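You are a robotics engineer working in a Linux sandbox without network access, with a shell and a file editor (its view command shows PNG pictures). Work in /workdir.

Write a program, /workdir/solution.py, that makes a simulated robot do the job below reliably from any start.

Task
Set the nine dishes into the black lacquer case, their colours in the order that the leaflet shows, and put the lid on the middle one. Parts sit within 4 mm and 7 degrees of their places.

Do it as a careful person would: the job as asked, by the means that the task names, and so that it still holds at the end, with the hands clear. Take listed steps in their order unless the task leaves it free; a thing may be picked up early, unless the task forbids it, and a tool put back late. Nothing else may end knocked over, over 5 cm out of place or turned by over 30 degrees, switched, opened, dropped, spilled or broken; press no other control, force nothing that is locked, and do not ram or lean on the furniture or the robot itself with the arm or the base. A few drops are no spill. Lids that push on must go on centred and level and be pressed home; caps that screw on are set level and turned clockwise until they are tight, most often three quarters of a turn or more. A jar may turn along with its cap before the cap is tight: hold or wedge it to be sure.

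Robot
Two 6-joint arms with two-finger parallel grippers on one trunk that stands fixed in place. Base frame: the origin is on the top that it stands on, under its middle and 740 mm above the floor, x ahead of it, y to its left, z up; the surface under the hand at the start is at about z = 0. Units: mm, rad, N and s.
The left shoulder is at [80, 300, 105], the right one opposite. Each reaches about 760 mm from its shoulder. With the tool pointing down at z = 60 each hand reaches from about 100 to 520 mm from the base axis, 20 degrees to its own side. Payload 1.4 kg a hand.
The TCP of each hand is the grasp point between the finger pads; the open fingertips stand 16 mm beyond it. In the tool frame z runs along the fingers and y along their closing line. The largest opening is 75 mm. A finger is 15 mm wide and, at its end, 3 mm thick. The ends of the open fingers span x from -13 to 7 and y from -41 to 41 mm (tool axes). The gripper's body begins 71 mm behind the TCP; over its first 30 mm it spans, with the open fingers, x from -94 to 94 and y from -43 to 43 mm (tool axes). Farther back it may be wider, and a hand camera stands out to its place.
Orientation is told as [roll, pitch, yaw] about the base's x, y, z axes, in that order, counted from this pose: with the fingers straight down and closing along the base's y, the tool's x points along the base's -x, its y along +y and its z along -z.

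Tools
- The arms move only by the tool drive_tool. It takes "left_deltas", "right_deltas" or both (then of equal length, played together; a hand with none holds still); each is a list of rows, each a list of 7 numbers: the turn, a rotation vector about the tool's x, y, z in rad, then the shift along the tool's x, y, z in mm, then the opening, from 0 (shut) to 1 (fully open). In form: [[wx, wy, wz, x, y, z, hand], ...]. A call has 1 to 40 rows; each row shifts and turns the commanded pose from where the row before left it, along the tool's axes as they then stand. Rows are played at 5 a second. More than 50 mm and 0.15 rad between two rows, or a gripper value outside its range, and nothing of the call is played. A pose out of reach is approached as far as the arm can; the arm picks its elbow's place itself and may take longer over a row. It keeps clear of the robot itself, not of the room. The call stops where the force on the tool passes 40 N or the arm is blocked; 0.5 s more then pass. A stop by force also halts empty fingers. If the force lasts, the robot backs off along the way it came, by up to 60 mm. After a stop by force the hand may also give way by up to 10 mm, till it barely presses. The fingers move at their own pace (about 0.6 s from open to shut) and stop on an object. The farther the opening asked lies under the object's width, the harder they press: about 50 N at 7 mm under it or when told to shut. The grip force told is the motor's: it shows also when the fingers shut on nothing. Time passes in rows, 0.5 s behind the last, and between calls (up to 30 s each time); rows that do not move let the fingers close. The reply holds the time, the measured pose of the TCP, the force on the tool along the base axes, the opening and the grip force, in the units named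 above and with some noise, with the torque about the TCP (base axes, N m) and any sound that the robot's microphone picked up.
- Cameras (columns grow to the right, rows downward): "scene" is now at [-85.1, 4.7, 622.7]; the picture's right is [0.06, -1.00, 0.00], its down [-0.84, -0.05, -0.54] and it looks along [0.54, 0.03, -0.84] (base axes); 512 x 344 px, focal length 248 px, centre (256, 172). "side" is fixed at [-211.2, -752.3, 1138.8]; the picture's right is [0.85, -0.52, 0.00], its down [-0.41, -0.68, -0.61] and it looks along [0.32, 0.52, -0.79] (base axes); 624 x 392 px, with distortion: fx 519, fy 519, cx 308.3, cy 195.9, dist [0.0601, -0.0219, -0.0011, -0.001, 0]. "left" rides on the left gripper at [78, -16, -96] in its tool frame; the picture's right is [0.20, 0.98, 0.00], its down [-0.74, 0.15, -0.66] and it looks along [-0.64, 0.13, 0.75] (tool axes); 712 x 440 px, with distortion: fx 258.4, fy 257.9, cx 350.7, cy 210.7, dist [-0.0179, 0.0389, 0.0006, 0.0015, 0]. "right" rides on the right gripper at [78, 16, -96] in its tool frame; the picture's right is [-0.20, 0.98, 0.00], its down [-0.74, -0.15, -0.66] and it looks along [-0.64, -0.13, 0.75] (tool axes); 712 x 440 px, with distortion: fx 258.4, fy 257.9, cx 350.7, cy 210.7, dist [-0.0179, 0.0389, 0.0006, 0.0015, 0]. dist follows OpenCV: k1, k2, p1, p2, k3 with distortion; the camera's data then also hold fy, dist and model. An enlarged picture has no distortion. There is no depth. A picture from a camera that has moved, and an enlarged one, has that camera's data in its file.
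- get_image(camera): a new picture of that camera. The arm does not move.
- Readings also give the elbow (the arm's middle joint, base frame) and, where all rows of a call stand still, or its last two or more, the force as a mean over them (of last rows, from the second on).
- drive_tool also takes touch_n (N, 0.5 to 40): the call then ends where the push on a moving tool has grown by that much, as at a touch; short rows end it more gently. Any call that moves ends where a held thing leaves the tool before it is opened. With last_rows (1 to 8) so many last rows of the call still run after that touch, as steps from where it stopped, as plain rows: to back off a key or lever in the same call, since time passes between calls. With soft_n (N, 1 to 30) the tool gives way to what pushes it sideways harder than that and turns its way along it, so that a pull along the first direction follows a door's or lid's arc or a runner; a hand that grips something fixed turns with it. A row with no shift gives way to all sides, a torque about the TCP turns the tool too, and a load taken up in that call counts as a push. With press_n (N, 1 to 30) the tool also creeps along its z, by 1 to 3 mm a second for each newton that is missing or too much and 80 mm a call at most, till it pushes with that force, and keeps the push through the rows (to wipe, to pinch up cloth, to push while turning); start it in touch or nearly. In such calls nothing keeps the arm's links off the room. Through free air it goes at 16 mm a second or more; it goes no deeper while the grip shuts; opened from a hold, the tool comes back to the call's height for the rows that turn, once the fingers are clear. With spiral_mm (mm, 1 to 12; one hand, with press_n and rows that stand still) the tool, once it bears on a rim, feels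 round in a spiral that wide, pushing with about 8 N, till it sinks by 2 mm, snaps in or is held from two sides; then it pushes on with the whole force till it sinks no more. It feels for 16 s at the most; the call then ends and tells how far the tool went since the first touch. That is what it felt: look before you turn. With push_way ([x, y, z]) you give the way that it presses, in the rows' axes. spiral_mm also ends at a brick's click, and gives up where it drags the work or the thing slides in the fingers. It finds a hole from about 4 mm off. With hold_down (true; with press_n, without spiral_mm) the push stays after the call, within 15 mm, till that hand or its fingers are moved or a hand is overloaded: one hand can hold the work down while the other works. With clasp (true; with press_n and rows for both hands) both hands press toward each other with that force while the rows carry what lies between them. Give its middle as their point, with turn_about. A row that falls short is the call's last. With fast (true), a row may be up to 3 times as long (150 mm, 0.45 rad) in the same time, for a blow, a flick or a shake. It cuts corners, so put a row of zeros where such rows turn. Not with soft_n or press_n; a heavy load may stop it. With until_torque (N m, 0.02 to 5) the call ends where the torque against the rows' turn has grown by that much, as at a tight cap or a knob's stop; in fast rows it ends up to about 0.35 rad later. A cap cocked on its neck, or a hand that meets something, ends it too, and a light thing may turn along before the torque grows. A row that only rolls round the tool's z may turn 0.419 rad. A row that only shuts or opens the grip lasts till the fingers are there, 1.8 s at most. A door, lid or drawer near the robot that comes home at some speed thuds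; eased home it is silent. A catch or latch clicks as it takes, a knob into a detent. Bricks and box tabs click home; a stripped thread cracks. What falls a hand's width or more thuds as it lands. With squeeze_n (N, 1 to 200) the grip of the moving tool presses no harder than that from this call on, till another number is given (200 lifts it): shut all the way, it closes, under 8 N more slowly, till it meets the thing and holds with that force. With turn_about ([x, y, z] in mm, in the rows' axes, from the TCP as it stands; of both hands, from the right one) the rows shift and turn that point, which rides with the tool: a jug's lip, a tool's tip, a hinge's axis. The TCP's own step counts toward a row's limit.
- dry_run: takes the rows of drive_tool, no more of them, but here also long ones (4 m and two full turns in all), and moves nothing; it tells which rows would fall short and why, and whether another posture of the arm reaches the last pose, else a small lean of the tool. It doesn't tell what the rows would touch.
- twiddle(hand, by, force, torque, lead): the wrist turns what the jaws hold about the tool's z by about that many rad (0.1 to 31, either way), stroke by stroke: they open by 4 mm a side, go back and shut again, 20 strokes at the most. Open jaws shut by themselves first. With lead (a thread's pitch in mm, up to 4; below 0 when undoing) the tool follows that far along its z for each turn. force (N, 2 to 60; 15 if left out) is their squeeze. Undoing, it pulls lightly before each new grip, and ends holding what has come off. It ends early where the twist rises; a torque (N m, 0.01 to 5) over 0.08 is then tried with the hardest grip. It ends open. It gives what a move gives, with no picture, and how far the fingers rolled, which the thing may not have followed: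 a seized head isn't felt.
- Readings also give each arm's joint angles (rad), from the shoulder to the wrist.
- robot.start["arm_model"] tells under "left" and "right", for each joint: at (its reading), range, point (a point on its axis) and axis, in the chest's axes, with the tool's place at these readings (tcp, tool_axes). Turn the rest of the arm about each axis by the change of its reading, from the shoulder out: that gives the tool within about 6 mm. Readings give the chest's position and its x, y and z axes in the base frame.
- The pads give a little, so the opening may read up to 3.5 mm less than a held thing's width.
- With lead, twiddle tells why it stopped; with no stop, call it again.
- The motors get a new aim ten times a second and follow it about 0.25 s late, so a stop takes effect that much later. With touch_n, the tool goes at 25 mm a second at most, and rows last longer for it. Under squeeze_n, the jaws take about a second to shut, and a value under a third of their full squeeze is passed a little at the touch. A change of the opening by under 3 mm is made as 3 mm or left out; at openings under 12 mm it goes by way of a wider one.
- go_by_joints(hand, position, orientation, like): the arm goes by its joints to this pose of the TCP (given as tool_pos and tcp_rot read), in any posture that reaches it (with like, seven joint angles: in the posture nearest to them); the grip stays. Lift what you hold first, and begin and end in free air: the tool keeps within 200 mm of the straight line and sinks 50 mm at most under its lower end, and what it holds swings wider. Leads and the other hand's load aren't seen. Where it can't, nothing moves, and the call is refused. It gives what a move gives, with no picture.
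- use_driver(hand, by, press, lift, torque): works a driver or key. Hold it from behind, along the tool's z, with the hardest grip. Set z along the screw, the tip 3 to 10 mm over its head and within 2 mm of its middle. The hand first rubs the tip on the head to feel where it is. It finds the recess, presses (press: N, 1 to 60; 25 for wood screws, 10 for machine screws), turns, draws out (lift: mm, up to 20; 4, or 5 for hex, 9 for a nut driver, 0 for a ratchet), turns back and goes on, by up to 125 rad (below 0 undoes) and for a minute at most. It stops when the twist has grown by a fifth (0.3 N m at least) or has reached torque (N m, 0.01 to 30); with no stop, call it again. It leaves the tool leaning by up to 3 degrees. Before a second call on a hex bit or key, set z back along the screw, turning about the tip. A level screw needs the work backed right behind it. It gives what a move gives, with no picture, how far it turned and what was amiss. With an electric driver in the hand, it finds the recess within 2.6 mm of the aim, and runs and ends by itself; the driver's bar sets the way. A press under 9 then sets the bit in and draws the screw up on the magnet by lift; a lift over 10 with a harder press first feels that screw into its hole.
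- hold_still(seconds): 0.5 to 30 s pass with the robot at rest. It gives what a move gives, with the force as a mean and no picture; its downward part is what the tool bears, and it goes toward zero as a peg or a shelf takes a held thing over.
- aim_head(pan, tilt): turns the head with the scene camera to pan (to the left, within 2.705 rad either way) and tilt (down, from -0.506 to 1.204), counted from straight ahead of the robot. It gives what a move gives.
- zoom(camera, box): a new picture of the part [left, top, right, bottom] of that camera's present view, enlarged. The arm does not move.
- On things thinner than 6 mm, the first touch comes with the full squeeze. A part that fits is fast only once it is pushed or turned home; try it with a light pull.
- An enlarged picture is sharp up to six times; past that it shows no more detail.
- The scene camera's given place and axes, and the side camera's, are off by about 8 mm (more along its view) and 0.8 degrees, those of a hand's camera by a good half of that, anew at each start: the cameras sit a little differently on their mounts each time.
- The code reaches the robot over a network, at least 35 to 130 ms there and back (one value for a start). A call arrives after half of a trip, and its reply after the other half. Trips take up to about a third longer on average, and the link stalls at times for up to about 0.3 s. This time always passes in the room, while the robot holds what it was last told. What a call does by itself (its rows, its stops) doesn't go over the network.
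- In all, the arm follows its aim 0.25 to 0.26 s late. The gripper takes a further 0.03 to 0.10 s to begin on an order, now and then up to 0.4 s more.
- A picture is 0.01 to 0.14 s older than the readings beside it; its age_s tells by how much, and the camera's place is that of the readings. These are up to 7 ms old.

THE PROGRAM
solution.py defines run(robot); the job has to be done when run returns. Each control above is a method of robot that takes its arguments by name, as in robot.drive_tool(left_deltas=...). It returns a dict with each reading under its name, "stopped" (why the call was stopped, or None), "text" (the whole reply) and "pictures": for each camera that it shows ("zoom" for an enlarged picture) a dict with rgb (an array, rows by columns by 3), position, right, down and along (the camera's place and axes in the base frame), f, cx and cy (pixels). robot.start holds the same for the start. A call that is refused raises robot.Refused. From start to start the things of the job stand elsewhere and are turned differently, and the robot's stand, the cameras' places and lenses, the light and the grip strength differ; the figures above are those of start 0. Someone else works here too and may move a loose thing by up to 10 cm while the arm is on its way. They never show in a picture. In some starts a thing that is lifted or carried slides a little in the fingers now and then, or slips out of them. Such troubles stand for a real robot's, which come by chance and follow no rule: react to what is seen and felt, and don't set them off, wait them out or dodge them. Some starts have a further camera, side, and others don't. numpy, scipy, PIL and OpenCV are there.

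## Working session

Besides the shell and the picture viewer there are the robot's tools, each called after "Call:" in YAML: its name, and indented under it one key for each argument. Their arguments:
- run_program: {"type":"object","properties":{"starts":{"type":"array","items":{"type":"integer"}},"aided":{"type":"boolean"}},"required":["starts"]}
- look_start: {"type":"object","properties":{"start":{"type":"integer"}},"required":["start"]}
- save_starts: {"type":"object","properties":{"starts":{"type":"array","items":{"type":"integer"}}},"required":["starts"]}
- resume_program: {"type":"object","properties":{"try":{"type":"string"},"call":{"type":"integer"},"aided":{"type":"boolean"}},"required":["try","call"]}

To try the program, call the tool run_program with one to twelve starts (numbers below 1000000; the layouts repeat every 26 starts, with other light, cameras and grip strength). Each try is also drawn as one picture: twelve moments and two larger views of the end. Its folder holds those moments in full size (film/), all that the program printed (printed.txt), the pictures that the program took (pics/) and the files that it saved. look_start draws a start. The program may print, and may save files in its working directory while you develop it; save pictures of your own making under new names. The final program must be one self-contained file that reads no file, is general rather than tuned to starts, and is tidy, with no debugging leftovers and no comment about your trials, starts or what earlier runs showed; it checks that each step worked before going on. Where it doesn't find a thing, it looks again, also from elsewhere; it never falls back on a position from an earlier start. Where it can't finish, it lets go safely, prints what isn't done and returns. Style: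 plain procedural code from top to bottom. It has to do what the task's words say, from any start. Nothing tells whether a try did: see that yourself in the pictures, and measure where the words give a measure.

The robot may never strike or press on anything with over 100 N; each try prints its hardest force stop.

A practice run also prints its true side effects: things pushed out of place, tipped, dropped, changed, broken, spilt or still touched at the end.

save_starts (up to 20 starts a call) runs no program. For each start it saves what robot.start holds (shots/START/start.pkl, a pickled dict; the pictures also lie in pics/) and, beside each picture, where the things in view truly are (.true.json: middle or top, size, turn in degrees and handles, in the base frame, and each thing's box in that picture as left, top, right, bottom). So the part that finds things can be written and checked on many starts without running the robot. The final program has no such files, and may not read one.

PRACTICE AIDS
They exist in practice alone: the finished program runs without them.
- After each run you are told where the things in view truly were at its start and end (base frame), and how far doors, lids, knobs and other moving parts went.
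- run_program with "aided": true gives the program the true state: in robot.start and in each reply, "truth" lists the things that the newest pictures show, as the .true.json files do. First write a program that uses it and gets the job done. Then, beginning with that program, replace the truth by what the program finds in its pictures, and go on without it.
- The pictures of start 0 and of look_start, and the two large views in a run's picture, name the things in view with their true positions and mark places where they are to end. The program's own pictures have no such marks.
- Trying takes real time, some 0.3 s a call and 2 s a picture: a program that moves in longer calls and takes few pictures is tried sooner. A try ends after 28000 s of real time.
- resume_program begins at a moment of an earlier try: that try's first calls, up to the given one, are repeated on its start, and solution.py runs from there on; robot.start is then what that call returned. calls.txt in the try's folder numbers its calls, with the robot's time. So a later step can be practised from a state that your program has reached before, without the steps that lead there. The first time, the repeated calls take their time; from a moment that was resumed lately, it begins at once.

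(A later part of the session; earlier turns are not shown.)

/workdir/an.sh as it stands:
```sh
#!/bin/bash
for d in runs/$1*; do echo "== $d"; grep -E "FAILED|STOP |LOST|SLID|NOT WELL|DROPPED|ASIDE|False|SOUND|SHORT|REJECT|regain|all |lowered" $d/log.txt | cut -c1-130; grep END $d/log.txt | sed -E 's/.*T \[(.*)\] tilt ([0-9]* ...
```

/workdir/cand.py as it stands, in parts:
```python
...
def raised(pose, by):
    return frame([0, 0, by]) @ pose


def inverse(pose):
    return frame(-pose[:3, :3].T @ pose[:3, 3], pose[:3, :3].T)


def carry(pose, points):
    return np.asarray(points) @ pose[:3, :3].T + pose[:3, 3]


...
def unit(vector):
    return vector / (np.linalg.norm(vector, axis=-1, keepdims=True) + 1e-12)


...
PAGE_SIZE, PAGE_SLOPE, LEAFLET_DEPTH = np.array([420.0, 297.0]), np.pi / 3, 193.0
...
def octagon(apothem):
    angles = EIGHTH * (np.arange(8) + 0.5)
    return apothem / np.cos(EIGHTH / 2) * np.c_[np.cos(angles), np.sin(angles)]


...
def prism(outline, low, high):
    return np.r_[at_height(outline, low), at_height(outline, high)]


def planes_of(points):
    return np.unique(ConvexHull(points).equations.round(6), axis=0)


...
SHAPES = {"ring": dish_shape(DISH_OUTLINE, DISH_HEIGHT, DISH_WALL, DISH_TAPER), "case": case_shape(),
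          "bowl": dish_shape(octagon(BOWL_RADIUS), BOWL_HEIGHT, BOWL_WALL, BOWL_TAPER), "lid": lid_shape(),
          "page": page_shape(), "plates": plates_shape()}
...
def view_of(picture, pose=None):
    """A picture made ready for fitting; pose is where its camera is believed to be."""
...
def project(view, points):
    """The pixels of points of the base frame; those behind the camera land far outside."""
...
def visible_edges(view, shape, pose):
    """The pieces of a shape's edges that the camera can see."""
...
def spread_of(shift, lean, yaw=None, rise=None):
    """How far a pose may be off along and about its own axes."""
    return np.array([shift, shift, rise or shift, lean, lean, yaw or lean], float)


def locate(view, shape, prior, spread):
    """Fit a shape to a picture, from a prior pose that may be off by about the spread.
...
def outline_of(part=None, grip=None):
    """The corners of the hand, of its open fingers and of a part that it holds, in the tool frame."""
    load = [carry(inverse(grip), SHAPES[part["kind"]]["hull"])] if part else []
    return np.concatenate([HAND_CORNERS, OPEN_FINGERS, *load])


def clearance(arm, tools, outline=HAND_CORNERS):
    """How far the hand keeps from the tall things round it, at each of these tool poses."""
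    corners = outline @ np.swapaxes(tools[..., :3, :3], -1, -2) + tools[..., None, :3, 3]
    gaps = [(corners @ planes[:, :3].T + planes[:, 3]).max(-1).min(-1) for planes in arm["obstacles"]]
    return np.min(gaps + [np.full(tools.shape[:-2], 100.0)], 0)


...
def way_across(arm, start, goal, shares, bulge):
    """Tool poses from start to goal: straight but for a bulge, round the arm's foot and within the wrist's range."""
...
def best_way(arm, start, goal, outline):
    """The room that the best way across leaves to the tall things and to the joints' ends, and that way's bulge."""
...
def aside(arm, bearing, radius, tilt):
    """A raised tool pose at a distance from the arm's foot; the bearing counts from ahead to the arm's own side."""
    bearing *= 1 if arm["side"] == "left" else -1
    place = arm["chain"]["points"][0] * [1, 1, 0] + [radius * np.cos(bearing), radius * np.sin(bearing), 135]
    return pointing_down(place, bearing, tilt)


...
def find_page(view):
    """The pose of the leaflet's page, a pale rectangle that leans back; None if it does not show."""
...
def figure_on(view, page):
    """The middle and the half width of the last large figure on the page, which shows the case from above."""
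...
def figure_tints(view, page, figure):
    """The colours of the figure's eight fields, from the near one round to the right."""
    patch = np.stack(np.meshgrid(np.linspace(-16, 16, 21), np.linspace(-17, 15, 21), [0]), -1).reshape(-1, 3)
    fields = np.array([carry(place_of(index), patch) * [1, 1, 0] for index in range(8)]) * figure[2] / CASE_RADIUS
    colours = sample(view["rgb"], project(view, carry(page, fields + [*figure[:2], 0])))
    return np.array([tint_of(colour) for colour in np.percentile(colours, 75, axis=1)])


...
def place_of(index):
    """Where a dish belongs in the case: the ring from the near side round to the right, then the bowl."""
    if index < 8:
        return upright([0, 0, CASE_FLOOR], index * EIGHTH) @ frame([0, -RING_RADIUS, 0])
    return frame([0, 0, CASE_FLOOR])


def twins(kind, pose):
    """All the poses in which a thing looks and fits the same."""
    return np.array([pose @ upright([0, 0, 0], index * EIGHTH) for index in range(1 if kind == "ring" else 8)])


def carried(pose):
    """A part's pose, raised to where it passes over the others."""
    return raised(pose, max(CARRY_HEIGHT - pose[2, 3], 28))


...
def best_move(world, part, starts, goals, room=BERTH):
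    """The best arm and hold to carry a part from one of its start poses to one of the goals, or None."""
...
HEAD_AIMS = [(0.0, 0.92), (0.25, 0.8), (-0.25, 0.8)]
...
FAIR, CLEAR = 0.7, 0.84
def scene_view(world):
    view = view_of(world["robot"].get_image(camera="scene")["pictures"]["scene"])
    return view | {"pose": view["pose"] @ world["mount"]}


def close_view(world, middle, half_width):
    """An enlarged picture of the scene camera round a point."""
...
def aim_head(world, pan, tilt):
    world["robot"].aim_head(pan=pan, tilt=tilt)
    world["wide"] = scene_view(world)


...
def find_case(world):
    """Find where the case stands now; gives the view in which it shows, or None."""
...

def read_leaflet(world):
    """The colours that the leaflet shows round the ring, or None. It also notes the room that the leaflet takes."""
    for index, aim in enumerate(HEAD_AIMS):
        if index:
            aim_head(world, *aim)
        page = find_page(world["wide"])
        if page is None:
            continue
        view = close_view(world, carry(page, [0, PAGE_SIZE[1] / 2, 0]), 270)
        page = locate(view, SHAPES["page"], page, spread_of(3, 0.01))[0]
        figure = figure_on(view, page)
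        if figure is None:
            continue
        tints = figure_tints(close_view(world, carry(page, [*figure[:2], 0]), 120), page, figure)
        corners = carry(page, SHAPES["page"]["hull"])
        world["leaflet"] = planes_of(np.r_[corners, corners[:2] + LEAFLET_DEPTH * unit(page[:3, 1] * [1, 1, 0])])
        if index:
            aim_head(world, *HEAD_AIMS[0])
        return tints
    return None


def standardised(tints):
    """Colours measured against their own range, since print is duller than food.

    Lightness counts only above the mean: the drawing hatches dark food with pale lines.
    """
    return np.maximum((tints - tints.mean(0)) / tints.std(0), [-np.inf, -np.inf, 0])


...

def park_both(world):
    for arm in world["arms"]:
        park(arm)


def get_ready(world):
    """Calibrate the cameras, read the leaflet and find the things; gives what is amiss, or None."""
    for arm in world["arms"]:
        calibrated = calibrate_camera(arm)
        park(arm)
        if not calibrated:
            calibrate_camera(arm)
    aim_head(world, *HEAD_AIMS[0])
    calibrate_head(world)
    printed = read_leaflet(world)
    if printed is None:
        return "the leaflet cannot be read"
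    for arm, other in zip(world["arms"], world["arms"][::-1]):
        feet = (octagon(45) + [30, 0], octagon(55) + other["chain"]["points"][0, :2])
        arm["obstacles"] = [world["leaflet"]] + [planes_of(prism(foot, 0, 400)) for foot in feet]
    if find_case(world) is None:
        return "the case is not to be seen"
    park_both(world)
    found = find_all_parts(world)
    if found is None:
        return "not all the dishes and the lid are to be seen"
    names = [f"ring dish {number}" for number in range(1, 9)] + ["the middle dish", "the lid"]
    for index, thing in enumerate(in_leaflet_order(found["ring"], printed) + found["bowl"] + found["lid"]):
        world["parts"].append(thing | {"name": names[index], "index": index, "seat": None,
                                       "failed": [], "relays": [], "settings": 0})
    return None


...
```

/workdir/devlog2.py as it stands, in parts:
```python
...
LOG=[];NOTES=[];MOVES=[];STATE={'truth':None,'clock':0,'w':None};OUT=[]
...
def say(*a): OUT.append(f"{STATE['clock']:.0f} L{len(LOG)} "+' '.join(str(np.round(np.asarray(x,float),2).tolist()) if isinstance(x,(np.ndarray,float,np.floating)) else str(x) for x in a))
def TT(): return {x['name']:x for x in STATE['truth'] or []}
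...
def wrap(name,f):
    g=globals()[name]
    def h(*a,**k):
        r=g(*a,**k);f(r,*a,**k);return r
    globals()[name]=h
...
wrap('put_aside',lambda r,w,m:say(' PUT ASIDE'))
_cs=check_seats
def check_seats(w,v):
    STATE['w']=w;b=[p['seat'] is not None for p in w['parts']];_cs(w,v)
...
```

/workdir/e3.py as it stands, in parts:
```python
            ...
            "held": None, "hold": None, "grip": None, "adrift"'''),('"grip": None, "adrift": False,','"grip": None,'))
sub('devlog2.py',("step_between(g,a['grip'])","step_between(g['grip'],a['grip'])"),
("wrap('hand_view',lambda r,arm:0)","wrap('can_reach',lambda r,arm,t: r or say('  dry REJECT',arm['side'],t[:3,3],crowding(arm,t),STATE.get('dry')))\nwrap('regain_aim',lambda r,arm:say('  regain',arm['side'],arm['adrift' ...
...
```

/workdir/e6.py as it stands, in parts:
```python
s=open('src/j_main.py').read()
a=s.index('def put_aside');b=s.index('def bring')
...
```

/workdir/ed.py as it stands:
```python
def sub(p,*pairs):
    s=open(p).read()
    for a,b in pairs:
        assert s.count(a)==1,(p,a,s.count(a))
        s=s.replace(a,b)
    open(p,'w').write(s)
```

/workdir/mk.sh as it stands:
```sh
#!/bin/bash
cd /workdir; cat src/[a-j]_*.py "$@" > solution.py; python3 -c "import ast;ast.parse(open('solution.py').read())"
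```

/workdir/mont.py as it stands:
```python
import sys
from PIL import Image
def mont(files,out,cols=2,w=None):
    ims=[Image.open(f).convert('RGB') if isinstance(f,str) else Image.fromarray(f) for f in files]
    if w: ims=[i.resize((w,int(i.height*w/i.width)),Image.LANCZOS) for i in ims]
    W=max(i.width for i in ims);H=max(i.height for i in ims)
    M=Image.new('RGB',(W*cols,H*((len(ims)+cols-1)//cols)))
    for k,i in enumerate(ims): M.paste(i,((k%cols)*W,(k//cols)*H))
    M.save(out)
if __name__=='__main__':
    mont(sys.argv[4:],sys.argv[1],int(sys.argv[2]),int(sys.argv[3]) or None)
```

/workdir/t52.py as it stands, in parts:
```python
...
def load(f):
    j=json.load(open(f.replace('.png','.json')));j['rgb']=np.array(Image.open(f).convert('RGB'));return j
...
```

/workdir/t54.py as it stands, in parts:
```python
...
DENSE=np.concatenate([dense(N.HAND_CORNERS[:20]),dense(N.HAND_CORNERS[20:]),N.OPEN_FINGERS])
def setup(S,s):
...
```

```bash
cd /workdir && python3 - <<'E'
from ed import sub
s=open('src/i_survey.py').read()
a=s.index('def read_leaflet(world):');b=s.index('def standardised(tints):')
s=s[:a]+'''def note_leaflet(world, page):
    """Keep the page's pose, and tell each arm what stands tall: the leaflet, the head's post and the other arm."""
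    corners = carry(page, SHAPES["page"]["hull"])
    world["page"] = page
    world["leaflet"] = planes_of(np.r_[corners, corners[:2] + LEAFLET_DEPTH * unit(page[:3, 1] * [1, 1, 0])])
    for arm, other in zip(world["arms"], world["arms"][::-1]):
        feet = (octagon(45) + [30, 0], octagon(55) + other["chain"]["points"][0, :2])
        arm["obstacles"] = [world["leaflet"]] + [planes_of(prism(foot, 0, 400)) for foot in feet]


def read_leaflet(world):
    """The colours that the leaflet shows round the ring, or None. It also notes where the leaflet stands."""
    tints = None
    for aim in HEAD_AIMS:
        aim_head(world, *aim)
        page = find_page(world["wide"])
        if page is None:
            continue
        view = close_view(world, carry(page, [0, PAGE_SIZE[1] / 2, 0]), 270)
        page = locate(view, SHAPES["page"], page, spread_of(3, 0.01))[0]
        note_leaflet(world, page)
        figure = figure_on(view, page)
        if figure is not None:
            tints = figure_tints(close_view(world, carry(page, [*figure[:2], 0]), 120), page, figure)
            break
    aim_head(world, *HEAD_AIMS[0])
    return tints


def check_leaflet(world):
    """Find the leaflet anew if it no longer stands where it did."""
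    page, quality, _ = locate(scene_view(world), SHAPES["page"], world["page"], spread_of(3, 0.01))
    if quality < FAIR or np.linalg.norm((page - world["page"])[:2, 3]) > 8:
        read_leaflet(world)


'''+s[b:]
open('src/i_survey.py','w').write(s)
sub('src/j_main.py',
('''    for arm, other in zip(world["arms"], world["arms"][::-1]):
        feet = (octagon(45) + [30, 0], octagon(55) + other["chain"]["points"][0, :2])
        arm["obstacles"] = [world["leaflet"]] + [planes_of(prism(foot, 0, 400)) for foot in feet]
''',''),
('''        park_both(world)
        view = find_case(world)
''','''        park_both(world)
        check_leaflet(world)
        view = find_case(world)
'''))
E
./mk.sh && cp solution.py cand.py && awk 'length>120' solution.py && cat > t55.py <<'E'
from t54 import *
def one(s):
    S=N;w=setup(S,s)
    if w is None: return f'{s} skipped'
    out=[]
    for i,part in enumerate(w['parts']):
        k=part['kind'];goals=S.twins(k,w['case']@S.raised(S.place_of(i),41*(i==9)))
        for rep in range(4):
            m=S.best_move(w,part,S.twins(k,part['pose']),goals)
            if m is None: break
            a=m['arm'];g=m['hold']['grip'];P=S.aside(a,1.9,350,.3)
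            A0=S.raised(m['start'],max(62-m['start'][2,3],42))@g;A=S.carried(m['start'])@g;B=S.carried(m['goal'])@g
            B0=S.raised(m['goal']@g,max(86-(m['goal']@g)[2,3],m['hold']['hover']+8))
            A1=S.raised(m['start']@g,max(86-(m['start']@g)[2,3],m['hold']['hover']+8))
            for nm,p,q,held in(('app',P,A0,None),('car',A,B,part),('ret',B0,P,None),('back',A1,P,None)):
                o=N.outline_of(held,g);b=S.best_way(a,p,q,o)[1]
                ww=S.way_across(a,p,q,np.linspace(0,1,101),b);c=N.clearance(a,ww,o);d=N.clearance(a,ww,np.r_[DENSE,o])
                if d.min()<20: out.append(f"p{i}#{rep}{a['side'][0]}{m['index']}:{nm} b{b} ends {c[0]:.0f},{c[-1]:.0f} min {c.min():.0f}/{d.min():.0f}")
            part['failed']+=[(m['arm']['side'],m['index'])]
    return f'{s} '+' | '.join(out)
if __name__=='__main__':
    for x in Pool(2).imap(one,range(26)): print(x,flush=True)
E
time python3 t55.py
```

```text
0 
1 p2#1l14:ret b0 ends 63,100 min 20/20
2 
3 
4 
5 
6 p0#0l4:app b0 ends 100,69 min 20/20 | p0#0l4:back b0 ends 69,100 min 20/20 | p0#2l4:app b0 ends 100,69 min 20/20 | p0#2l4:back b0 ends 69,100 min 20/20 | p2#1l4:ret b70 ends 35,100 min 20/20
7 
8 p2#1l6:ret b0 ends 53,100 min 18/18 | p6#0r7:ret b70 ends 57,100 min 19/19 | p6#3r7:ret b70 ends 57,100 min 19/19
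9 
10 
11 
12 
13 
14 
15 p1#2l2:ret b0 ends 25,100 min 20/20
16 skipped
17 p0#3r13:app b0 ends 100,19 min 19/9 | p0#3r13:car b70 ends 19,100 min 16/3 | p0#3r13:back b0 ends 19,100 min 19/9
18 
19 
20 
21 
22 
23 
24 
25 
real	1m13.885s
user	2m20.809s
sys	0m0.214s
```

```bash
cd /workdir && python3 - <<'E'
s=open('devlog2.py').read()
s=s.replace("_cs=check_seats\n","""wrap('note_leaflet',lambda r,w,p:say('LEAFLET noted',p[:3,3],(TT().get('nine dishes leaflet') or {}).get('centre')))
wrap('check_leaflet',lambda r,w:say('leafq',LOG[-1]['r'][1],(LOG[-1]['r'][0]-LOG[-1]['prior'])[:3,3],(TT().get('nine dishes leaflet') or {}).get('centre')))
_cs=check_seats
""")
open('devlog2.py','w').write(s)
E
./mk.sh devlog2.py
```

```text
(no output)
```

Call:
run_program:
  starts: [211,214,216,225]
  aided: true

```text
start 211: the program ran to its end; ended at 906 s after 507 calls; force stops 0; side effects: none; picture: runs/026_start211/film.png
truly, at the start (base frame, mm): lacquer case middle [269.0, 8.0, 9.0], turned -90.0 degrees; carrot dish middle [218.0, -185.0, 26.0], turned -96.0 degrees; cucumber dish middle [220.0, 202.0, 26.0], turned -85.0 degrees; egg yolk dish middle [191.0, 487.0, 24.0], turned 166.0 degrees; beef dish middle [218.0, -295.0, 26.0], turned 86.0 degrees; egg white dish middle [337.0, -333.0, 26.0], turned 107.0 degrees; pepper dish middle [225.0, 312.0, 26.0], turned 92.0 degrees; mushroom dish middle [197.0, -442.0, 26.0], turned 83.0 degrees; radish dish middle [379.0, 385.0, 26.0], turned -48.0 degrees; wheat wrap dish middle [338.0, 200.0, 32.0], turned -171.0 degrees; inlaid lid middle [323.0, -205.0, 24.0], turned -102.0 degrees; dish board middle [272.0, 310.0, 4.0], turned -93.0 degrees; dish board middle [265.0, -295.0, 4.0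], turned -90.0 degrees; nine dishes leaflet middle [524.0, 35.0, 133.0], turned -95.0 degrees
truly, at the end (base frame, mm): lacquer case middle [269.0, 8.0, 9.0], turned -90.0 degrees; carrot dish middle [195.0, 7.0, 24.0], turned -90.0 degrees; cucumber dish middle [218.0, -45.0, 24.0], turned -45.0 degrees; egg yolk dish middle [272.0, -67.0, 24.0], turned 0.0 degrees; beef dish middle [322.0, -44.0, 24.0], turned 46.0 degrees; egg white dish middle [343.0, 7.0, 24.0], turned 90.0 degrees; pepper dish middle [322.0, 60.0, 24.0], turned 136.0 degrees; mushroom dish middle [268.0, 82.0, 24.0], turned -180.0 degrees; radish dish middle [216.0, 60.0, 24.0], turned -135.0 degrees; wheat wrap dish middle [270.0, 8.0, 30.0], turned 135.0 degrees; inlaid lid middle [269.0, 8.0, 63.0], turned -135.0 degrees
Done: the nine dishes are in the case and the lid is on the middle one.

start 214: the program ran to its end; ended at 712 s after 383 calls; force stops 0; side effects: none; picture: runs/026_start214/film.png
truly, at the start (base frame, mm): lacquer case middle [264.0, 57.0, 9.0], turned -98.0 degrees; carrot dish middle [154.0, -144.0, 26.0], turned -121.0 degrees; cucumber dish middle [231.0, 267.0, 26.0], turned -83.0 degrees; egg yolk dish middle [270.0, 525.0, 26.0], turned 4.0 degrees; beef dish middle [224.0, -259.0, 26.0], turned 90.0 degrees; egg white dish middle [326.0, -301.0, 26.0], turned 104.0 degrees; pepper dish middle [234.0, 377.0, 26.0], turned 94.0 degrees; mushroom dish middle [227.0, -354.0, 26.0], turned -163.0 degrees; radish dish middle [334.0, 425.0, 26.0], turned 84.0 degrees; wheat wrap dish middle [336.0, 284.0, 32.0], turned -81.0 degrees; inlaid lid middle [322.0, -161.0, 24.0], turned -98.0 degrees; nine dishes leaflet middle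 [518.0, 172.0, 133.0], turned -93.0 degrees; dish board middle [271.0, -255.0, 4.0], turned -86.0 degrees; dish board middle [281.0, 376.0, 4.0], turned -91.0 degrees
truly, at the end (base frame, mm): lacquer case middle [264.0, 57.0, 9.0], turned -98.0 degrees; carrot dish middle [191.0, 66.0, 24.0], turned -98.0 degrees; cucumber dish middle [207.0, 10.0, 24.0], turned -52.0 degrees; egg yolk dish middle [256.0, -17.0, 24.0], turned -7.0 degrees; beef dish middle [311.0, -1.0, 24.0], turned 38.0 degrees; egg white dish middle [338.0, 46.0, 24.0], turned 82.0 degrees; pepper dish middle [322.0, 101.0, 24.0], turned 128.0 degrees; mushroom dish middle [274.0, 130.0, 24.0], turned 173.0 degrees; radish dish middle [221.0, 117.0, 24.0], turned -142.0 degrees; wheat wrap dish middle [265.0, 57.0, 30.0], turned -97.0 degrees; inlaid lid middle [264.0, 56.0, 63.0], turned -52.0 degrees; dish board middle [281.0, 376.0, 4.0], turned -91.0 degrees
Done: the nine dishes are in the case and the lid is on the middle one.

start 216: the program ran to its end; ended at 1214 s after 740 calls; force stops 0; side effects: none; picture: runs/026_start216/film.png
truly, at the start (base frame, mm): lacquer case middle [292.0, 21.0, 9.0], turned -89.0 degrees; carrot dish middle [187.0, -162.0, 26.0], turned 92.0 degrees; cucumber dish middle [218.0, 205.0, 26.0], turned -82.0 degrees; egg yolk dish middle [140.0, 465.0, 23.0], turned 108.0 degrees; beef dish middle [223.0, -298.0, 26.0], turned 91.0 degrees; egg white dish middle [326.0, -340.0, 26.0], turned 105.0 degrees; pepper dish middle [241.0, 325.0, 26.0], turned 168.0 degrees; mushroom dish middle [275.0, -449.0, 26.0], turned 158.0 degrees; radish dish middle [310.0, 492.0, 23.0], turned -55.0 degrees; wheat wrap dish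 middle [345.0, 223.0, 32.0], turned 177.0 degrees; inlaid lid middle [334.0, -212.0, 24.0], turned -75.0 degrees; dish board middle [270.0, -294.0, 4.0], turned -85.0 degrees; dish board middle [265.0, 315.0, 4.0], turned -90.0 degrees; nine dishes leaflet middle [552.0, -39.0, 133.0], turned -94.0 degrees
truly, at the end (base frame, mm): lacquer case middle [292.0, 21.0, 9.0], turned -89.0 degrees; carrot dish middle [219.0, 20.0, 24.0], turned -89.0 degrees; cucumber dish middle [240.0, -31.0, 24.0], turned -45.0 degrees; egg yolk dish middle [293.0, -54.0, 24.0], turned 1.0 degrees; beef dish middle [344.0, -32.0, 24.0], turned 46.0 degrees; egg white dish middle [366.0, 22.0, 24.0], turned 90.0 degrees; pepper dish middle [344.0, 74.0, 24.0], turned 136.0 degrees; mushroom dish middle [292.0, 95.0, 24.0], turned -179.0 degrees; radish dish middle [238.0, 72.0, 24.0], turned -134.0 degrees; wheat wrap dish middle [291.0, 24.0, 30.0], turned 135.0 degrees; inlaid lid middle [291.0, 23.0, 63.0], turned -45.0 degrees
Done: the nine dishes are in the case and the lid is on the middle one.

start 225: the program ran to its end; ended at 865 s after 466 calls; force stops 0; side effects: none; picture: runs/026_start225/film.png
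truly, at the start (base frame, mm): lacquer case middle [324.0, 76.0, 9.0], turned -85.0 degrees; carrot dish middle [195.0, -111.0, 23.0], turned 138.0 degrees; cucumber dish middle [267.0, 261.0, 26.0], turned 99.0 degrees; egg yolk dish middle [293.0, 496.0, 26.0], turned -102.0 degrees; beef dish middle [275.0, -276.0, 26.0], turned 88.0 degrees; egg white dish middle [367.0, -295.0, 26.0], turned 100.0 degrees; pepper dish middle [285.0, 386.0, 26.0], turned 91.0 degrees; mushroom dish middle [268.0, -403.0, 26.0], turned 86.0 degrees; radish dish middle [393.0, 449.0, 26.0], turned 40.0 degrees; wheat wrap dish middle [383.0, 288.0, 32.0], turned -84.0 degrees; inlaid lid middle [373.0, -155.0, 24.0], turned -102.0 degrees; dish board middle [315.0, -245.0, 4.0], turned -90.0 degrees; dish board middle [332.0, 382.0, 4.0], turned -94.0 degrees; nine dishes leaflet middle [564.0, 131.0, 133.0], turned -91.0 degrees
truly, at the end (base frame, mm): lacquer case middle [324.0, 76.0, 9.0], turned -85.0 degrees; carrot dish middle [250.0, 70.0, 24.0], turned -85.0 degrees; cucumber dish middle [277.0, 22.0, 24.0], turned -41.0 degrees; egg yolk dish middle [331.0, 4.0, 24.0], turned 5.0 degrees; beef dish middle [381.0, 30.0, 24.0], turned 50.0 degrees; egg white dish middle [397.0, 85.0, 24.0], turned 96.0 degrees; pepper dish middle [372.0, 133.0, 24.0], turned 140.0 degrees; mushroom dish middle [319.0, 151.0, 24.0], turned -175.0 degrees; radish dish middle [268.0, 124.0, 24.0], turned -130.0 degrees; wheat wrap dish middle [323.0, 79.0, 30.0], turned -130.0 degrees; inlaid lid middle [323.0, 79.0, 63.0], turned -86.0 degrees
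Done: the nine dishes are in the case and the lid is on the middle one.
```

```bash
cd /workdir && ./an.sh 026; for d in runs/026*; do echo == $d; grep -E "LEAFLET|leafq" $d/log.txt | cut -c1-140 | awk '{$2="";print}' | sed -n '1,3p;$p'; grep -c leafq $d/log.txt; grep -c "LEAFLET" $d/log.txt; done
```

```text
== runs/026_start211
26 L68 all [0.93, 0.93, 0.93, 0.93, 0.93, 0.93, 0.92, 0.91, 0.93, 0.95]
116 L137 STOP drive_tool stopped in row 11 (left hand): the held thing left the tool; the commanded pose is now the measured one
116 L137   glide FAILED
116 L139   held LOST 9.2 0.25 0.3
116 L139  take FAILED 9.2
116 L139  PUT ASIDE
130 L139   regain left False
379 L313  lowered True [341.04, -337.29, 4.0] [337.72, -343.36, 39.94]
592 L474   NOT WELL [3.31, 0.59, 1.83, 0.58, -0.36, -0.1] 2.6
779 L626   NOT WELL [1.04, 3.25, -0.54, 0.01, -0.18, 0.15] 2.0
(1.0,0.0,0.0|0|0) (1.4,0.5,0.0|0|0) (3.0,-1.0,0.0|0|0) (0.7,-0.2,0.0|0|1) (-1.0,0.0,0.0|0|0) (-0.7,-0.2,0.0|0|1) (1.0,0.0,0.0|0|0) (0.7,-0.2,0.0|0|0) (0.0,1.0,0.0|0|0) (0.0,0.0,0.0|0|0) 
== runs/026_start214
26 L68 all [0.93, 0.93, 0.93, 0.93, 0.93, 0.93, 0.93, 0.91, 0.93, 0.95]
26 L89   dry REJECT left [154.58, -139.56, 40.89] 0.0 None
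438 L393   dry REJECT right [265.9, 103.44, 48.89] 0.0 every row is in reach
(1.2,0.5,0.0|0|0) (3.2,0.2,0.0|0|1) (2.4,-0.4,0.0|0|1) (2.6,-0.6,0.0|0|1) (-0.6,-0.8,0.0|0|0) (0.2,1.2,0.0|0|1) (0.3,0.3,0.0|0|1) (-1.8,0.2,0.0|0|1) (-0.1,1.0,0.0|0|1) (1.0,0.1,0.0|0|1) 
== runs/026_start216
57 L206 all [0.94, 0.93, 0.93, 0.93, 0.93, 0.93, 0.93, 0.89, 0.95, 0.95]
102 L233 STOP drive_tool stopped in row 32 (right hand): the held thing left the tool; the commanded pose is now the measured one
102 L233   swing FAILED
102 L233  PUT ASIDE
116 L233   regain right False
116 L254   dry REJECT left [180.39, -160.5, 40.94] 0.0 every row is in reach
116 L254   dry REJECT left [185.12, -132.84, 49.32] 0.0 every row is in reach
116 L254   dry REJECT left [184.05, -132.73, 49.67] 0.0 every row is in reach
116 L254   dry REJECT right [132.72, 71.82, 45.87] 0.0 every row is in reach
116 L254   dry REJECT left [185.12, -132.84, 49.32] 0.0 every row is in reach
116 L254   dry REJECT left [184.05, -132.73, 49.67] 0.0 every row is in reach
166 L262  lowered True [115.0, -75.0, 4.0] [133.73, -96.36, 49.78]
262 L363  left carrot dish FAILED T [-4.2, 3.1, 3.0] tilt 0 yaw 0
281 L365  lowered True [111.1, -74.08, 4.0] [126.6, -99.03, 50.34]
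286 L365  PUT ASIDE
302 L386   dry REJECT left [131.41, -90.71, 49.36] 0.0 every row is in reach
381 L466  left carrot dish FAILED T [-5.3, 1.1, 14.0] tilt 1 yaw 0
399 L468  lowered True [115.0, -50.0, 4.0] [131.36, -73.2, 49.08]
404 L468  PUT ASIDE
419 L489   dry REJECT left [136.5, -64.58, 47.07] 0.0 every row is in reach
788 L870  lowered True [327.57, -341.45, 4.0] [325.81, -337.4, 44.13]
876 L949   dry REJECT left [236.24, 327.49, 40.61] 40.7 left hand would fall short: row 11 (row 11: the arm would meet the robot's
(-0.3,1.0,0.0|0|0) (-1.3,0.5,0.0|0|-1) (-0.3,-1.0,0.0|0|0) (-2.0,-0.2,0.0|0|-0) (-0.3,-0.0,0.0|0|-1) (-0.6,-0.2,0.0|0|0) (-1.3,0.0,0.0|0|0) (0.8,-0.3,0.0|0|0) (-3.0,-0.9,0.0|0|-1) (-2.0,-1.0,0.0|0|-1) 
== runs/026_start225
26 L91 all [0.94, 0.93, 0.93, 0.93, 0.93, 0.93, 0.92, 0.91, 0.94, 0.95]
84 L120  lowered True [265.0, -175.0, 4.0] [259.84, -169.66, 38.05]
271 L249  lowered True [265.0, 275.0, 4.0] [263.13, 270.27, 36.98]
(-0.5,-0.2,0.0|0|0) (-1.3,2.4,0.0|0|-1) (0.7,1.7,0.0|0|0) (1.4,0.8,0.0|0|0) (2.6,0.5,0.0|0|1) (-0.1,-0.5,0.0|0|0) (-1.6,-1.2,0.0|0|0) (-0.8,0.2,0.0|0|0) (-3.1,-0.7,0.0|0|-0) (-3.1,-0.7,0.0|0|-1) 
== runs/026_start211
24  LEAFLET noted [420.23, 43.76, 18.01] [524.0, 35.0, 133.0]
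26  leafq 0.96 [-1.16, -0.13, 1.27] [524.0, 35.0, 133.0]
90  leafq 0.96 [-1.12, -0.17, 1.23] [524.0, 35.0, 133.0]
905  leafq 0.96 [-1.19, -0.15, 1.27] [524.0, 35.0, 133.0]
15
1
== runs/026_start214
24  LEAFLET noted [418.24, 178.04, 15.13] [518.0, 172.0, 133.0]
26  leafq 0.96 [-1.38, -0.55, 0.94] [518.0, 172.0, 133.0]
103  leafq 0.96 [-1.41, -0.54, 0.98] [518.0, 172.0, 133.0]
711  leafq 0.96 [-1.5, -0.55, 1.01] [518.0, 172.0, 133.0]
11
1
== runs/026_start216
24  LEAFLET noted [447.66, -31.94, 16.28] [552.0, -39.0, 133.0]
70  leafq 0.96 [0.09, 0.09, 0.08] [552.0, -39.0, 133.0]
116  leafq 0.96 [0.05, 0.09, 0.1] [552.0, -39.0, 133.0]
1213  leafq 0.96 [0.04, 0.09, 0.1] [552.0, -39.0, 133.0]
16
1
== runs/026_start225
24  LEAFLET noted [462.83, 133.72, 13.84] [564.0, 131.0, 133.0]
26  leafq 0.96 [-0.93, -0.33, 0.02] [564.0, 131.0, 133.0]
103  leafq 0.96 [-0.91, -0.33, 0.01] [564.0, 131.0, 133.0]
865  leafq 0.96 [-1.14, -0.33, 0.11] [564.0, 131.0, 133.0]
13
1
```

```bash
cd /workdir && sed -n 1,115p runs/026_start216/log.txt | cut -c1-170
```

```text
0 L1 calib left 0.93
10 L2 calib right 0.93
24 L13 LEAFLET noted [447.66, -31.94, 16.28] [552.0, -39.0, 133.0]
26 L22 case True [292.27, 20.9, 0.0] -88.86 0.98
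57 L206 all [0.94, 0.93, 0.93, 0.93, 0.93, 0.93, 0.93, 0.89, 0.95, 0.95]
57 L206 ready None [[-0.0, -1.0, -1.0], [0.0, 1.0, -1.0], [3.0, 13.0, 2.0], [1.0, -2.0, -1.0], [2.0, -2.0, -1.0], [1.0, 1.0, -1.0], [1.0, -2.0, -1.0], [-1.0, -4.0, 2.0], 
70 L207 leafq 0.96 [0.09, 0.09, 0.08] [552.0, -39.0, 133.0]
70 L208 case True [292.32, 20.92, 0.0] -88.87 0.98
70 L227 find carrot dish True [186.82, -162.56, 7.0] [-0.0, -1.0, -1.0]
70 L227  move None
70 L227  spots 60
70 L227  move ('right', 2, 0.3)
70 L227  move ('right', 3, 0.21)
95 L233  take True 56.3 [0.3, -0.09, 0.73, -0.54, 0.39, 0.32]
102 L233 STOP drive_tool stopped in row 32 (right hand): the held thing left the tool; the commanded pose is now the measured one
102 L233 STOPPED right [183.09, -161.36, 104.93]
102 L233   swing FAILED
102 L233  PUT ASIDE
116 L233   regain right False
116 L234 leafq 0.96 [0.05, 0.09, 0.1] [552.0, -39.0, 133.0]
116 L235 case True [292.32, 20.91, 0.0] -88.86 0.98
116 L254 find carrot dish True [185.25, -161.49, 7.0] [0.0, -0.0, -1.0]
116 L254   dry REJECT left [180.39, -160.5, 40.94] 0.0 every row is in reach
116 L254   dry REJECT left [185.12, -132.84, 49.32] 0.0 every row is in reach
116 L254   dry REJECT left [184.05, -132.73, 49.67] 0.0 every row is in reach
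116 L254  move None
116 L254  spots 60
116 L254  move None
116 L254  move None
116 L254   dry REJECT right [132.72, 71.82, 45.87] 0.0 every row is in reach
116 L254  move None
116 L254  move None
116 L254   dry REJECT left [185.12, -132.84, 49.32] 0.0 every row is in reach
116 L254   dry REJECT left [184.05, -132.73, 49.67] 0.0 every row is in reach
116 L254  move ('right', 9, -0.08)
116 L254  move ('right', 13, 0.16)
144 L260  take True 2.0 [0.88, 0.01, -0.55, -0.45, 0.31, -0.2]
166 L262  lowered True [115.0, -75.0, 4.0] [133.73, -96.36, 49.78]
186 L263 leafq 0.96 [0.1, 0.11, 0.07] [552.0, -39.0, 133.0]
186 L264 case True [292.32, 20.92, 0.0] -88.86 0.98
186 L283 find carrot dish True [111.1, -74.08, 7.0] [-3.0, 1.0, 7.0]
186 L283  move ('right', 13, 0.16)
211 L288  take True 2.0 [1.57, -0.35, -0.8, -0.25, 0.34, -0.03]
215 L291    at [5.2, -0.6, 67.9, 1.7, -0.2, -0.8] 5.7 q 0.95 0.84 T [0.7, 2.0, 61.0] tilt 2 yaw 0
218 L294    at [0.9, -1.0, 45.0, 0.1, -0.1, -0.2] 1.4 q 0.93 0.84 T [-3.3, 2.0, 39.0] tilt 1 yaw 0
220 L297    at [2.1, -0.4, 18.0, -0.3, -0.8, 0.3] 2.3 q 0.88 0.87 T [-2.3, 2.0, 13.0] tilt 1 yaw 1
222 L300    at [1.4, -0.8, 14.5, -0.3, -0.6, 0.2] 1.8 q 0.9 0.87 T [-3.3, 2.0, 10.0] tilt 0 yaw 0
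223 L303    at [0.2, -0.5, 7.4, -0.1, 0.1, 0.0] 0.6 q 0.88 0.86 T [-4.3, 2.1, 3.0] tilt 0 yaw 0
225 L306    at [0.2, -0.5, 7.4, -0.2, 0.1, 0.1] 0.6 q 0.87 0.86 T [-4.3, 2.1, 3.0] tilt 0 yaw 0
226 L309    at [-8.5, 5.7, 7.2, 0.9, 1.4, -0.5] 10.6 q 0.92 0.82 T [-12.2, 8.2, 3.0] tilt 2 yaw 0
228 L312    at [-8.1, 5.0, 6.7, 1.2, 0.5, -0.3] 9.8 q 0.91 0.84 T [-12.2, 7.2, 3.0] tilt 2 yaw 0
229 L315    at [-5.1, 1.7, 5.7, 0.9, 0.1, -0.0] 5.4 q 0.93 0.85 T [-9.2, 4.2, 3.0] tilt 1 yaw 0
230 L318    at [-0.3, -0.6, 6.5, -0.5, -0.0, 0.4] 0.9 q 0.9 0.85 T [-4.3, 2.1, 3.0] tilt 1 yaw 1
232 L321    at [-0.4, -0.7, 6.4, -0.4, 0.3, 0.1] 0.9 q 0.91 0.84 T [-4.3, 2.1, 3.0] tilt 1 yaw 0
233 L324    at [-2.5, 1.3, 6.6, 0.4, 1.4, -0.2] 3.0 q 0.91 0.84 T [-6.2, 4.1, 3.0] tilt 2 yaw 0
235 L327    at [1.5, -0.2, 7.5, -0.1, -0.0, -0.1] 1.5 q 0.89 0.85 T [-3.3, 2.0, 3.0] tilt 0 yaw 0
236 L330    at [-0.1, -0.0, 7.3, 0.2, 0.3, -0.0] 0.2 q 0.9 0.84 T [-4.3, 2.1, 3.0] tilt 0 yaw 0
240 L333    at [1.6, -1.6, 43.1, -0.2, -0.4, 0.4] 2.6 q 0.94 0.83 T [-3.3, 1.0, 37.0] tilt 1 yaw 1
242 L336    at [2.3, -0.8, 18.5, 0.1, -0.3, 0.1] 2.5 q 0.9 0.86 T [-2.3, 2.0, 14.0] tilt 1 yaw 0
244 L339    at [1.9, -0.5, 7.5, 0.1, 0.1, 0.1] 2.0 q 0.88 0.84 T [-2.3, 2.0, 3.0] tilt 0 yaw 0
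246 L342    at [2.0, -0.4, 7.5, -0.2, 0.3, -0.0] 2.0 q 0.89 0.84 T [-3.3, 2.0, 3.0] tilt 0 yaw 0
249 L345    at [-2.2, 1.6, 45.5, -0.1, 0.1, -0.3] 3.0 q 0.93 0.81 T [-6.2, 4.1, 40.0] tilt 0 yaw 0
251 L348    at [0.4, -1.5, 17.4, 0.3, -0.4, 0.2] 1.7 q 0.9 0.87 T [-4.3, 1.1, 13.0] tilt 1 yaw 0
253 L351    at [-1.6, -1.1, 7.5, 0.1, 0.1, 0.1] 2.0 q 0.93 0.84 T [-6.3, 1.1, 3.0] tilt 0 yaw 0
255 L354    at [-1.9, -1.2, 7.3, -0.0, 0.2, 0.0] 2.2 q 0.93 0.84 T [-6.3, 1.1, 3.0] tilt 0 yaw 0
258 L357    at [0.5, -0.1, 41.5, -0.4, 0.1, -0.1] 0.6 q 0.93 0.76 T [-4.3, 2.1, 35.0] tilt 0 yaw 0
260 L360    at [1.8, 1.5, 17.7, 0.5, 0.2, -0.1] 2.4 q 0.9 0.78 T [-3.2, 4.0, 12.0] tilt 1 yaw 0
262 L363    at [0.6, 0.8, 7.8, 0.2, 0.4, -0.2] 1.1 q 0.9 0.77 T [-4.2, 3.1, 3.0] tilt 0 yaw 0
262 L363  left carrot dish FAILED T [-4.2, 3.1, 3.0] tilt 0 yaw 0
262 L363  spots 60
281 L365  lowered True [111.1, -74.08, 4.0] [126.6, -99.03, 50.34]
286 L365  PUT ASIDE
302 L366 leafq 0.96 [0.11, 0.13, 0.06] [552.0, -39.0, 133.0]
302 L367 case True [292.32, 20.94, 0.0] -88.86 0.98
302 L386 find carrot dish True [106.74, -75.05, 7.0] [-3.0, 1.0, 7.0]
302 L386   dry REJECT left [131.41, -90.71, 49.36] 0.0 every row is in reach
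302 L386  move ('right', 15, 0.12)
326 L391  take True 2.0 [1.68, 0.06, 0.46, -0.05, 0.74, -0.31]
331 L394    at [4.9, -1.6, 64.3, 1.7, -0.8, -0.3] 5.3 q 0.96 0.87 T [0.7, 1.0, 58.0] tilt 2 yaw 0
333 L397    at [1.8, -0.5, 42.9, 0.3, -0.6, 0.0] 2.0 q 0.92 0.87 T [-2.3, 2.0, 38.0] tilt 1 yaw 1
335 L400    at [2.5, 0.2, 16.6, -0.1, -0.6, 0.4] 2.7 q 0.89 0.88 T [-2.2, 3.0, 13.0] tilt 1 yaw 1
337 L403    at [1.1, -0.2, 16.7, -0.4, -0.3, -0.0] 1.1 q 0.9 0.87 T [-3.3, 2.0, 13.0] tilt 0 yaw 0
338 L406    at [2.7, 0.0, 6.3, 0.0, -0.5, -0.4] 2.9 q 0.89 0.88 T [-2.3, 2.0, 3.0] tilt 0 yaw 0
339 L409    at [-1.1, 1.4, 7.2, 0.1, 0.1, 0.1] 1.8 q 0.91 0.88 T [-6.2, 4.1, 4.0] tilt 1 yaw 1
341 L412    at [-3.0, 2.4, 5.8, 0.4, 0.5, 0.0] 3.8 q 0.91 0.88 T [-7.2, 4.1, 3.0] tilt 1 yaw 1
342 L415    at [-1.4, 0.9, 5.9, 0.1, 0.4, 0.3] 1.8 q 0.92 0.88 T [-6.2, 3.1, 3.0] tilt 1 yaw 1
344 L418    at [-1.5, 1.0, 5.6, 0.4, 0.7, 0.5] 2.1 q 0.92 0.88 T [-6.2, 3.1, 2.0] tilt 2 yaw 1
345 L421    at [-0.3, 0.2, 5.9, 0.0, 0.3, 0.1] 0.4 q 0.91 0.88 T [-5.2, 3.1, 3.0] tilt 1 yaw 0
346 L424    at [-0.5, 0.2, 5.7, 0.0, 0.4, 0.1] 0.6 q 0.9 0.87 T [-5.2, 3.1, 3.0] tilt 1 yaw 1
350 L427    at [0.6, -0.4, 44.1, -0.0, 0.2, -0.1] 0.8 q 0.93 0.86 T [-3.2, 3.0, 39.0] tilt 0 yaw 0
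353 L430    at [2.6, 0.3, 18.8, 0.1, -0.4, -0.1] 2.7 q 0.9 0.87 T [-2.2, 3.0, 15.0] tilt 1 yaw 0
354 L433    at [1.4, 1.6, 6.7, 0.2, 0.1, 0.3] 2.3 q 0.88 0.88 T [-3.2, 4.0, 3.0] tilt 1 yaw 1
356 L436    at [1.2, 1.7, 5.9, 0.4, 0.5, 0.3] 2.3 q 0.9 0.89 T [-3.2, 4.0, 3.0] tilt 1 yaw 1
360 L439    at [-0.9, 0.4, 41.6, -0.2, -0.3, 0.5] 1.2 q 0.94 0.83 T [-6.2, 3.1, 36.0] tilt 0 yaw 1
362 L442    at [-1.0, -0.6, 17.0, 0.1, -0.1, 0.2] 1.2 q 0.92 0.84 T [-5.3, 2.1, 13.0] tilt 1 yaw 0
364 L445    at [-1.6, -1.0, 6.0, -0.1, 0.1, 0.1] 1.9 q 0.91 0.84 T [-6.3, 1.1, 3.0] tilt 1 yaw 0
365 L448    at [-1.7, -1.0, 6.0, -0.1, 0.2, 0.1] 2.1 q 0.92 0.84 T [-6.3, 1.1, 3.0] tilt 1 yaw 0
369 L451    at [-0.7, -0.5, 46.6, 0.2, 0.2, -0.0] 0.9 q 0.94 0.86 T [-4.3, 2.1, 42.0] tilt 1 yaw 0
372 L454    at [3.2, -1.2, 18.6, -0.0, -0.1, 0.3] 3.7 q 0.89 0.87 T [-1.3, 1.0, 15.0] tilt 1 yaw 1
373 L457    at [2.1, -0.1, 6.6, -0.0, -0.1, 0.2] 2.2 q 0.89 0.84 T [-2.3, 2.0, 3.0] tilt 1 yaw 1
375 L460    at [1.2, 0.1, 6.1, -0.0, 0.2, -0.4] 1.4 q 0.91 0.84 T [-3.2, 3.0, 3.0] tilt 1 yaw 0
379 L463    at [-1.3, 0.4, 45.5, -0.4, 0.4, -0.3] 1.6 q 0.93 0.86 T [-5.2, 3.1, 40.0] tilt 0 yaw 0
381 L466    at [-0.8, -1.2, 17.5, 0.2, -0.1, 0.1] 1.5 q 0.91 0.87 T [-5.3, 1.1, 14.0] tilt 1 yaw 0
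381 L466  left carrot dish FAILED T [-5.3, 1.1, 14.0] tilt 1 yaw 0
381 L466  spots 59
399 L468  lowered True [115.0, -50.0, 4.0] [131.36, -73.2, 49.08]
404 L468  PUT ASIDE
419 L469 leafq 0.96 [0.08, 0.1, 0.08] [552.0, -39.0, 133.0]
419 L470 case True [292.28, 21.01, 0.0] -88.88 0.98
419 L489 find carrot dish True [113.07, -48.87, 4.02] [-2.0, 0.0, 4.0]
419 L489   dry REJECT left [136.5, -64.58, 47.07] 0.0 every row is in reach
419 L489  move ('right', 11, 0.1)
444 L494  take True 2.0 [0.75, -0.17, 0.98, -0.48, 0.31, -0.14]
448 L497    at [-4.0, 2.5, 58.0, 1.0, 0.2, -0.3] 5.0 q 0.96 0.69 T [-3.3, 2.0, 58.0] tilt 1 yaw 0
450 L500    at [-0.8, 0.5, 45.1, 0.3, -0.2, 0.1] 1.0 q 0.93 0.71 T [-0.3, 1.0, 46.0] tilt 1 yaw 1
```

```bash
cd /workdir && cat > t56.py <<'E'
import pickle,sys,numpy as np,cv2
import cand as S
from mont import mont
D=pickle.load(open(sys.argv[1]+'/log.pkl','rb'));L=D['log']
np.set_printoptions(suppress=True,precision=1,linewidth=200)
def draw(im,e,col,k=2):
    v=S.view_of(e['pic'],e['pose']);v['blocks']=e['blocks']
    sh=S.SHAPES[e['shape']] if isinstance(e['shape'],str) else e['shape']
    ed=S.visible_edges(v,sh,e['r'][0])
    for a,b in zip(S.project(v,S.carry(e['r'][0],ed['a'])),S.project(v,S.carry(e['r'][0],ed['b']))):
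        cv2.line(im,tuple(np.int32(((a+.5)*k-.5)*16)),tuple(np.int32(((b+.5)*k-.5)*16)),col,1,cv2.LINE_AA,4)
ims=[]
for n in map(int,sys.argv[2:]):
    c,d=L[n-3],L[n-2]
    im=cv2.resize(np.clip(c['pic']['rgb']*1.6,0,255).astype(np.uint8),None,fx=2,fy=2,interpolation=cv2.INTER_CUBIC)
    draw(im,c,(0,255,0));draw(im,d,(0,255,255));ims.append(im[:600,200:1300])
    print(n,'cam in case',(S.inverse(c['r'][0])@c['pose'])[:3,3],'cam in dish',(S.inverse(d['r'][0])@d['pose'])[:3,3],'sd case',np.sqrt(np.diag(c['r'][2]))[:3],'sd dish',np.sqrt(np.diag(d['r'][2]))[:3])
mont(ims,'m1.png',1)
E
python3 t56.py runs/026_start216 303 506; sed -n 115,125p runs/026_start216/log.txt | cut -c1-150
```

```text
303 cam in case [113.8 -57.8 120.7] cam in dish [113.5  16.5 107.5] sd case [0.1 0.1 0.2] sd dish [0.5 0.2 0.3]
506 cam in case [101.9 -55.7 145.5] cam in dish [100.8  17.9 121. ] sd case [0.1 0.1 0.2] sd dish [0.4 0.3 0.3]
450 L500    at [-0.8, 0.5, 45.1, 0.3, -0.2, 0.1] 1.0 q 0.93 0.71 T [-0.3, 1.0, 46.0] tilt 1 yaw 1
452 L503    at [2.4, -0.1, 17.7, -0.0, -0.4, 0.3] 2.5 q 0.88 0.7 T [1.7, -0.0, 18.0] tilt 1 yaw 1
453 L506    at [2.1, -0.6, 17.9, -0.4, -0.5, 0.1] 2.2 q 0.89 0.67 T [1.7, -1.0, 18.0] tilt 1 yaw 1
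455 L509    at [0.3, 0.7, 9.1, 0.2, 0.1, 0.0] 0.7 q 0.89 0.68 T [-0.3, 1.0, 9.0] tilt 0 yaw 0
457 L512    at [0.8, 1.0, 1.0, 0.2, 0.0, 0.0] 1.3 q 0.88 0.7 T [-0.3, 1.0, 0.0] tilt 0 yaw 0
462 L514  left carrot dish [1.7, 1.2, 1.7, -0.1, -0.7, 0.3] T [-0.3, 1.0, 0.0] tilt 0 yaw 0
479 L515 leafq 0.96 [0.08, 0.08, 0.08] [552.0, -39.0, 133.0]
479 L516 case True [292.19, 21.3, 0.0] -89.29 0.98
479 L536 find cucumber dish True [218.58, 205.72, 7.0] [1.0, 1.0, -1.0]
479 L536  move ('left', 2, 0.3)
505 L544  take True 56.5 [-1.58, -0.21, -0.62, -0.11, -0.07, -0.08]
```

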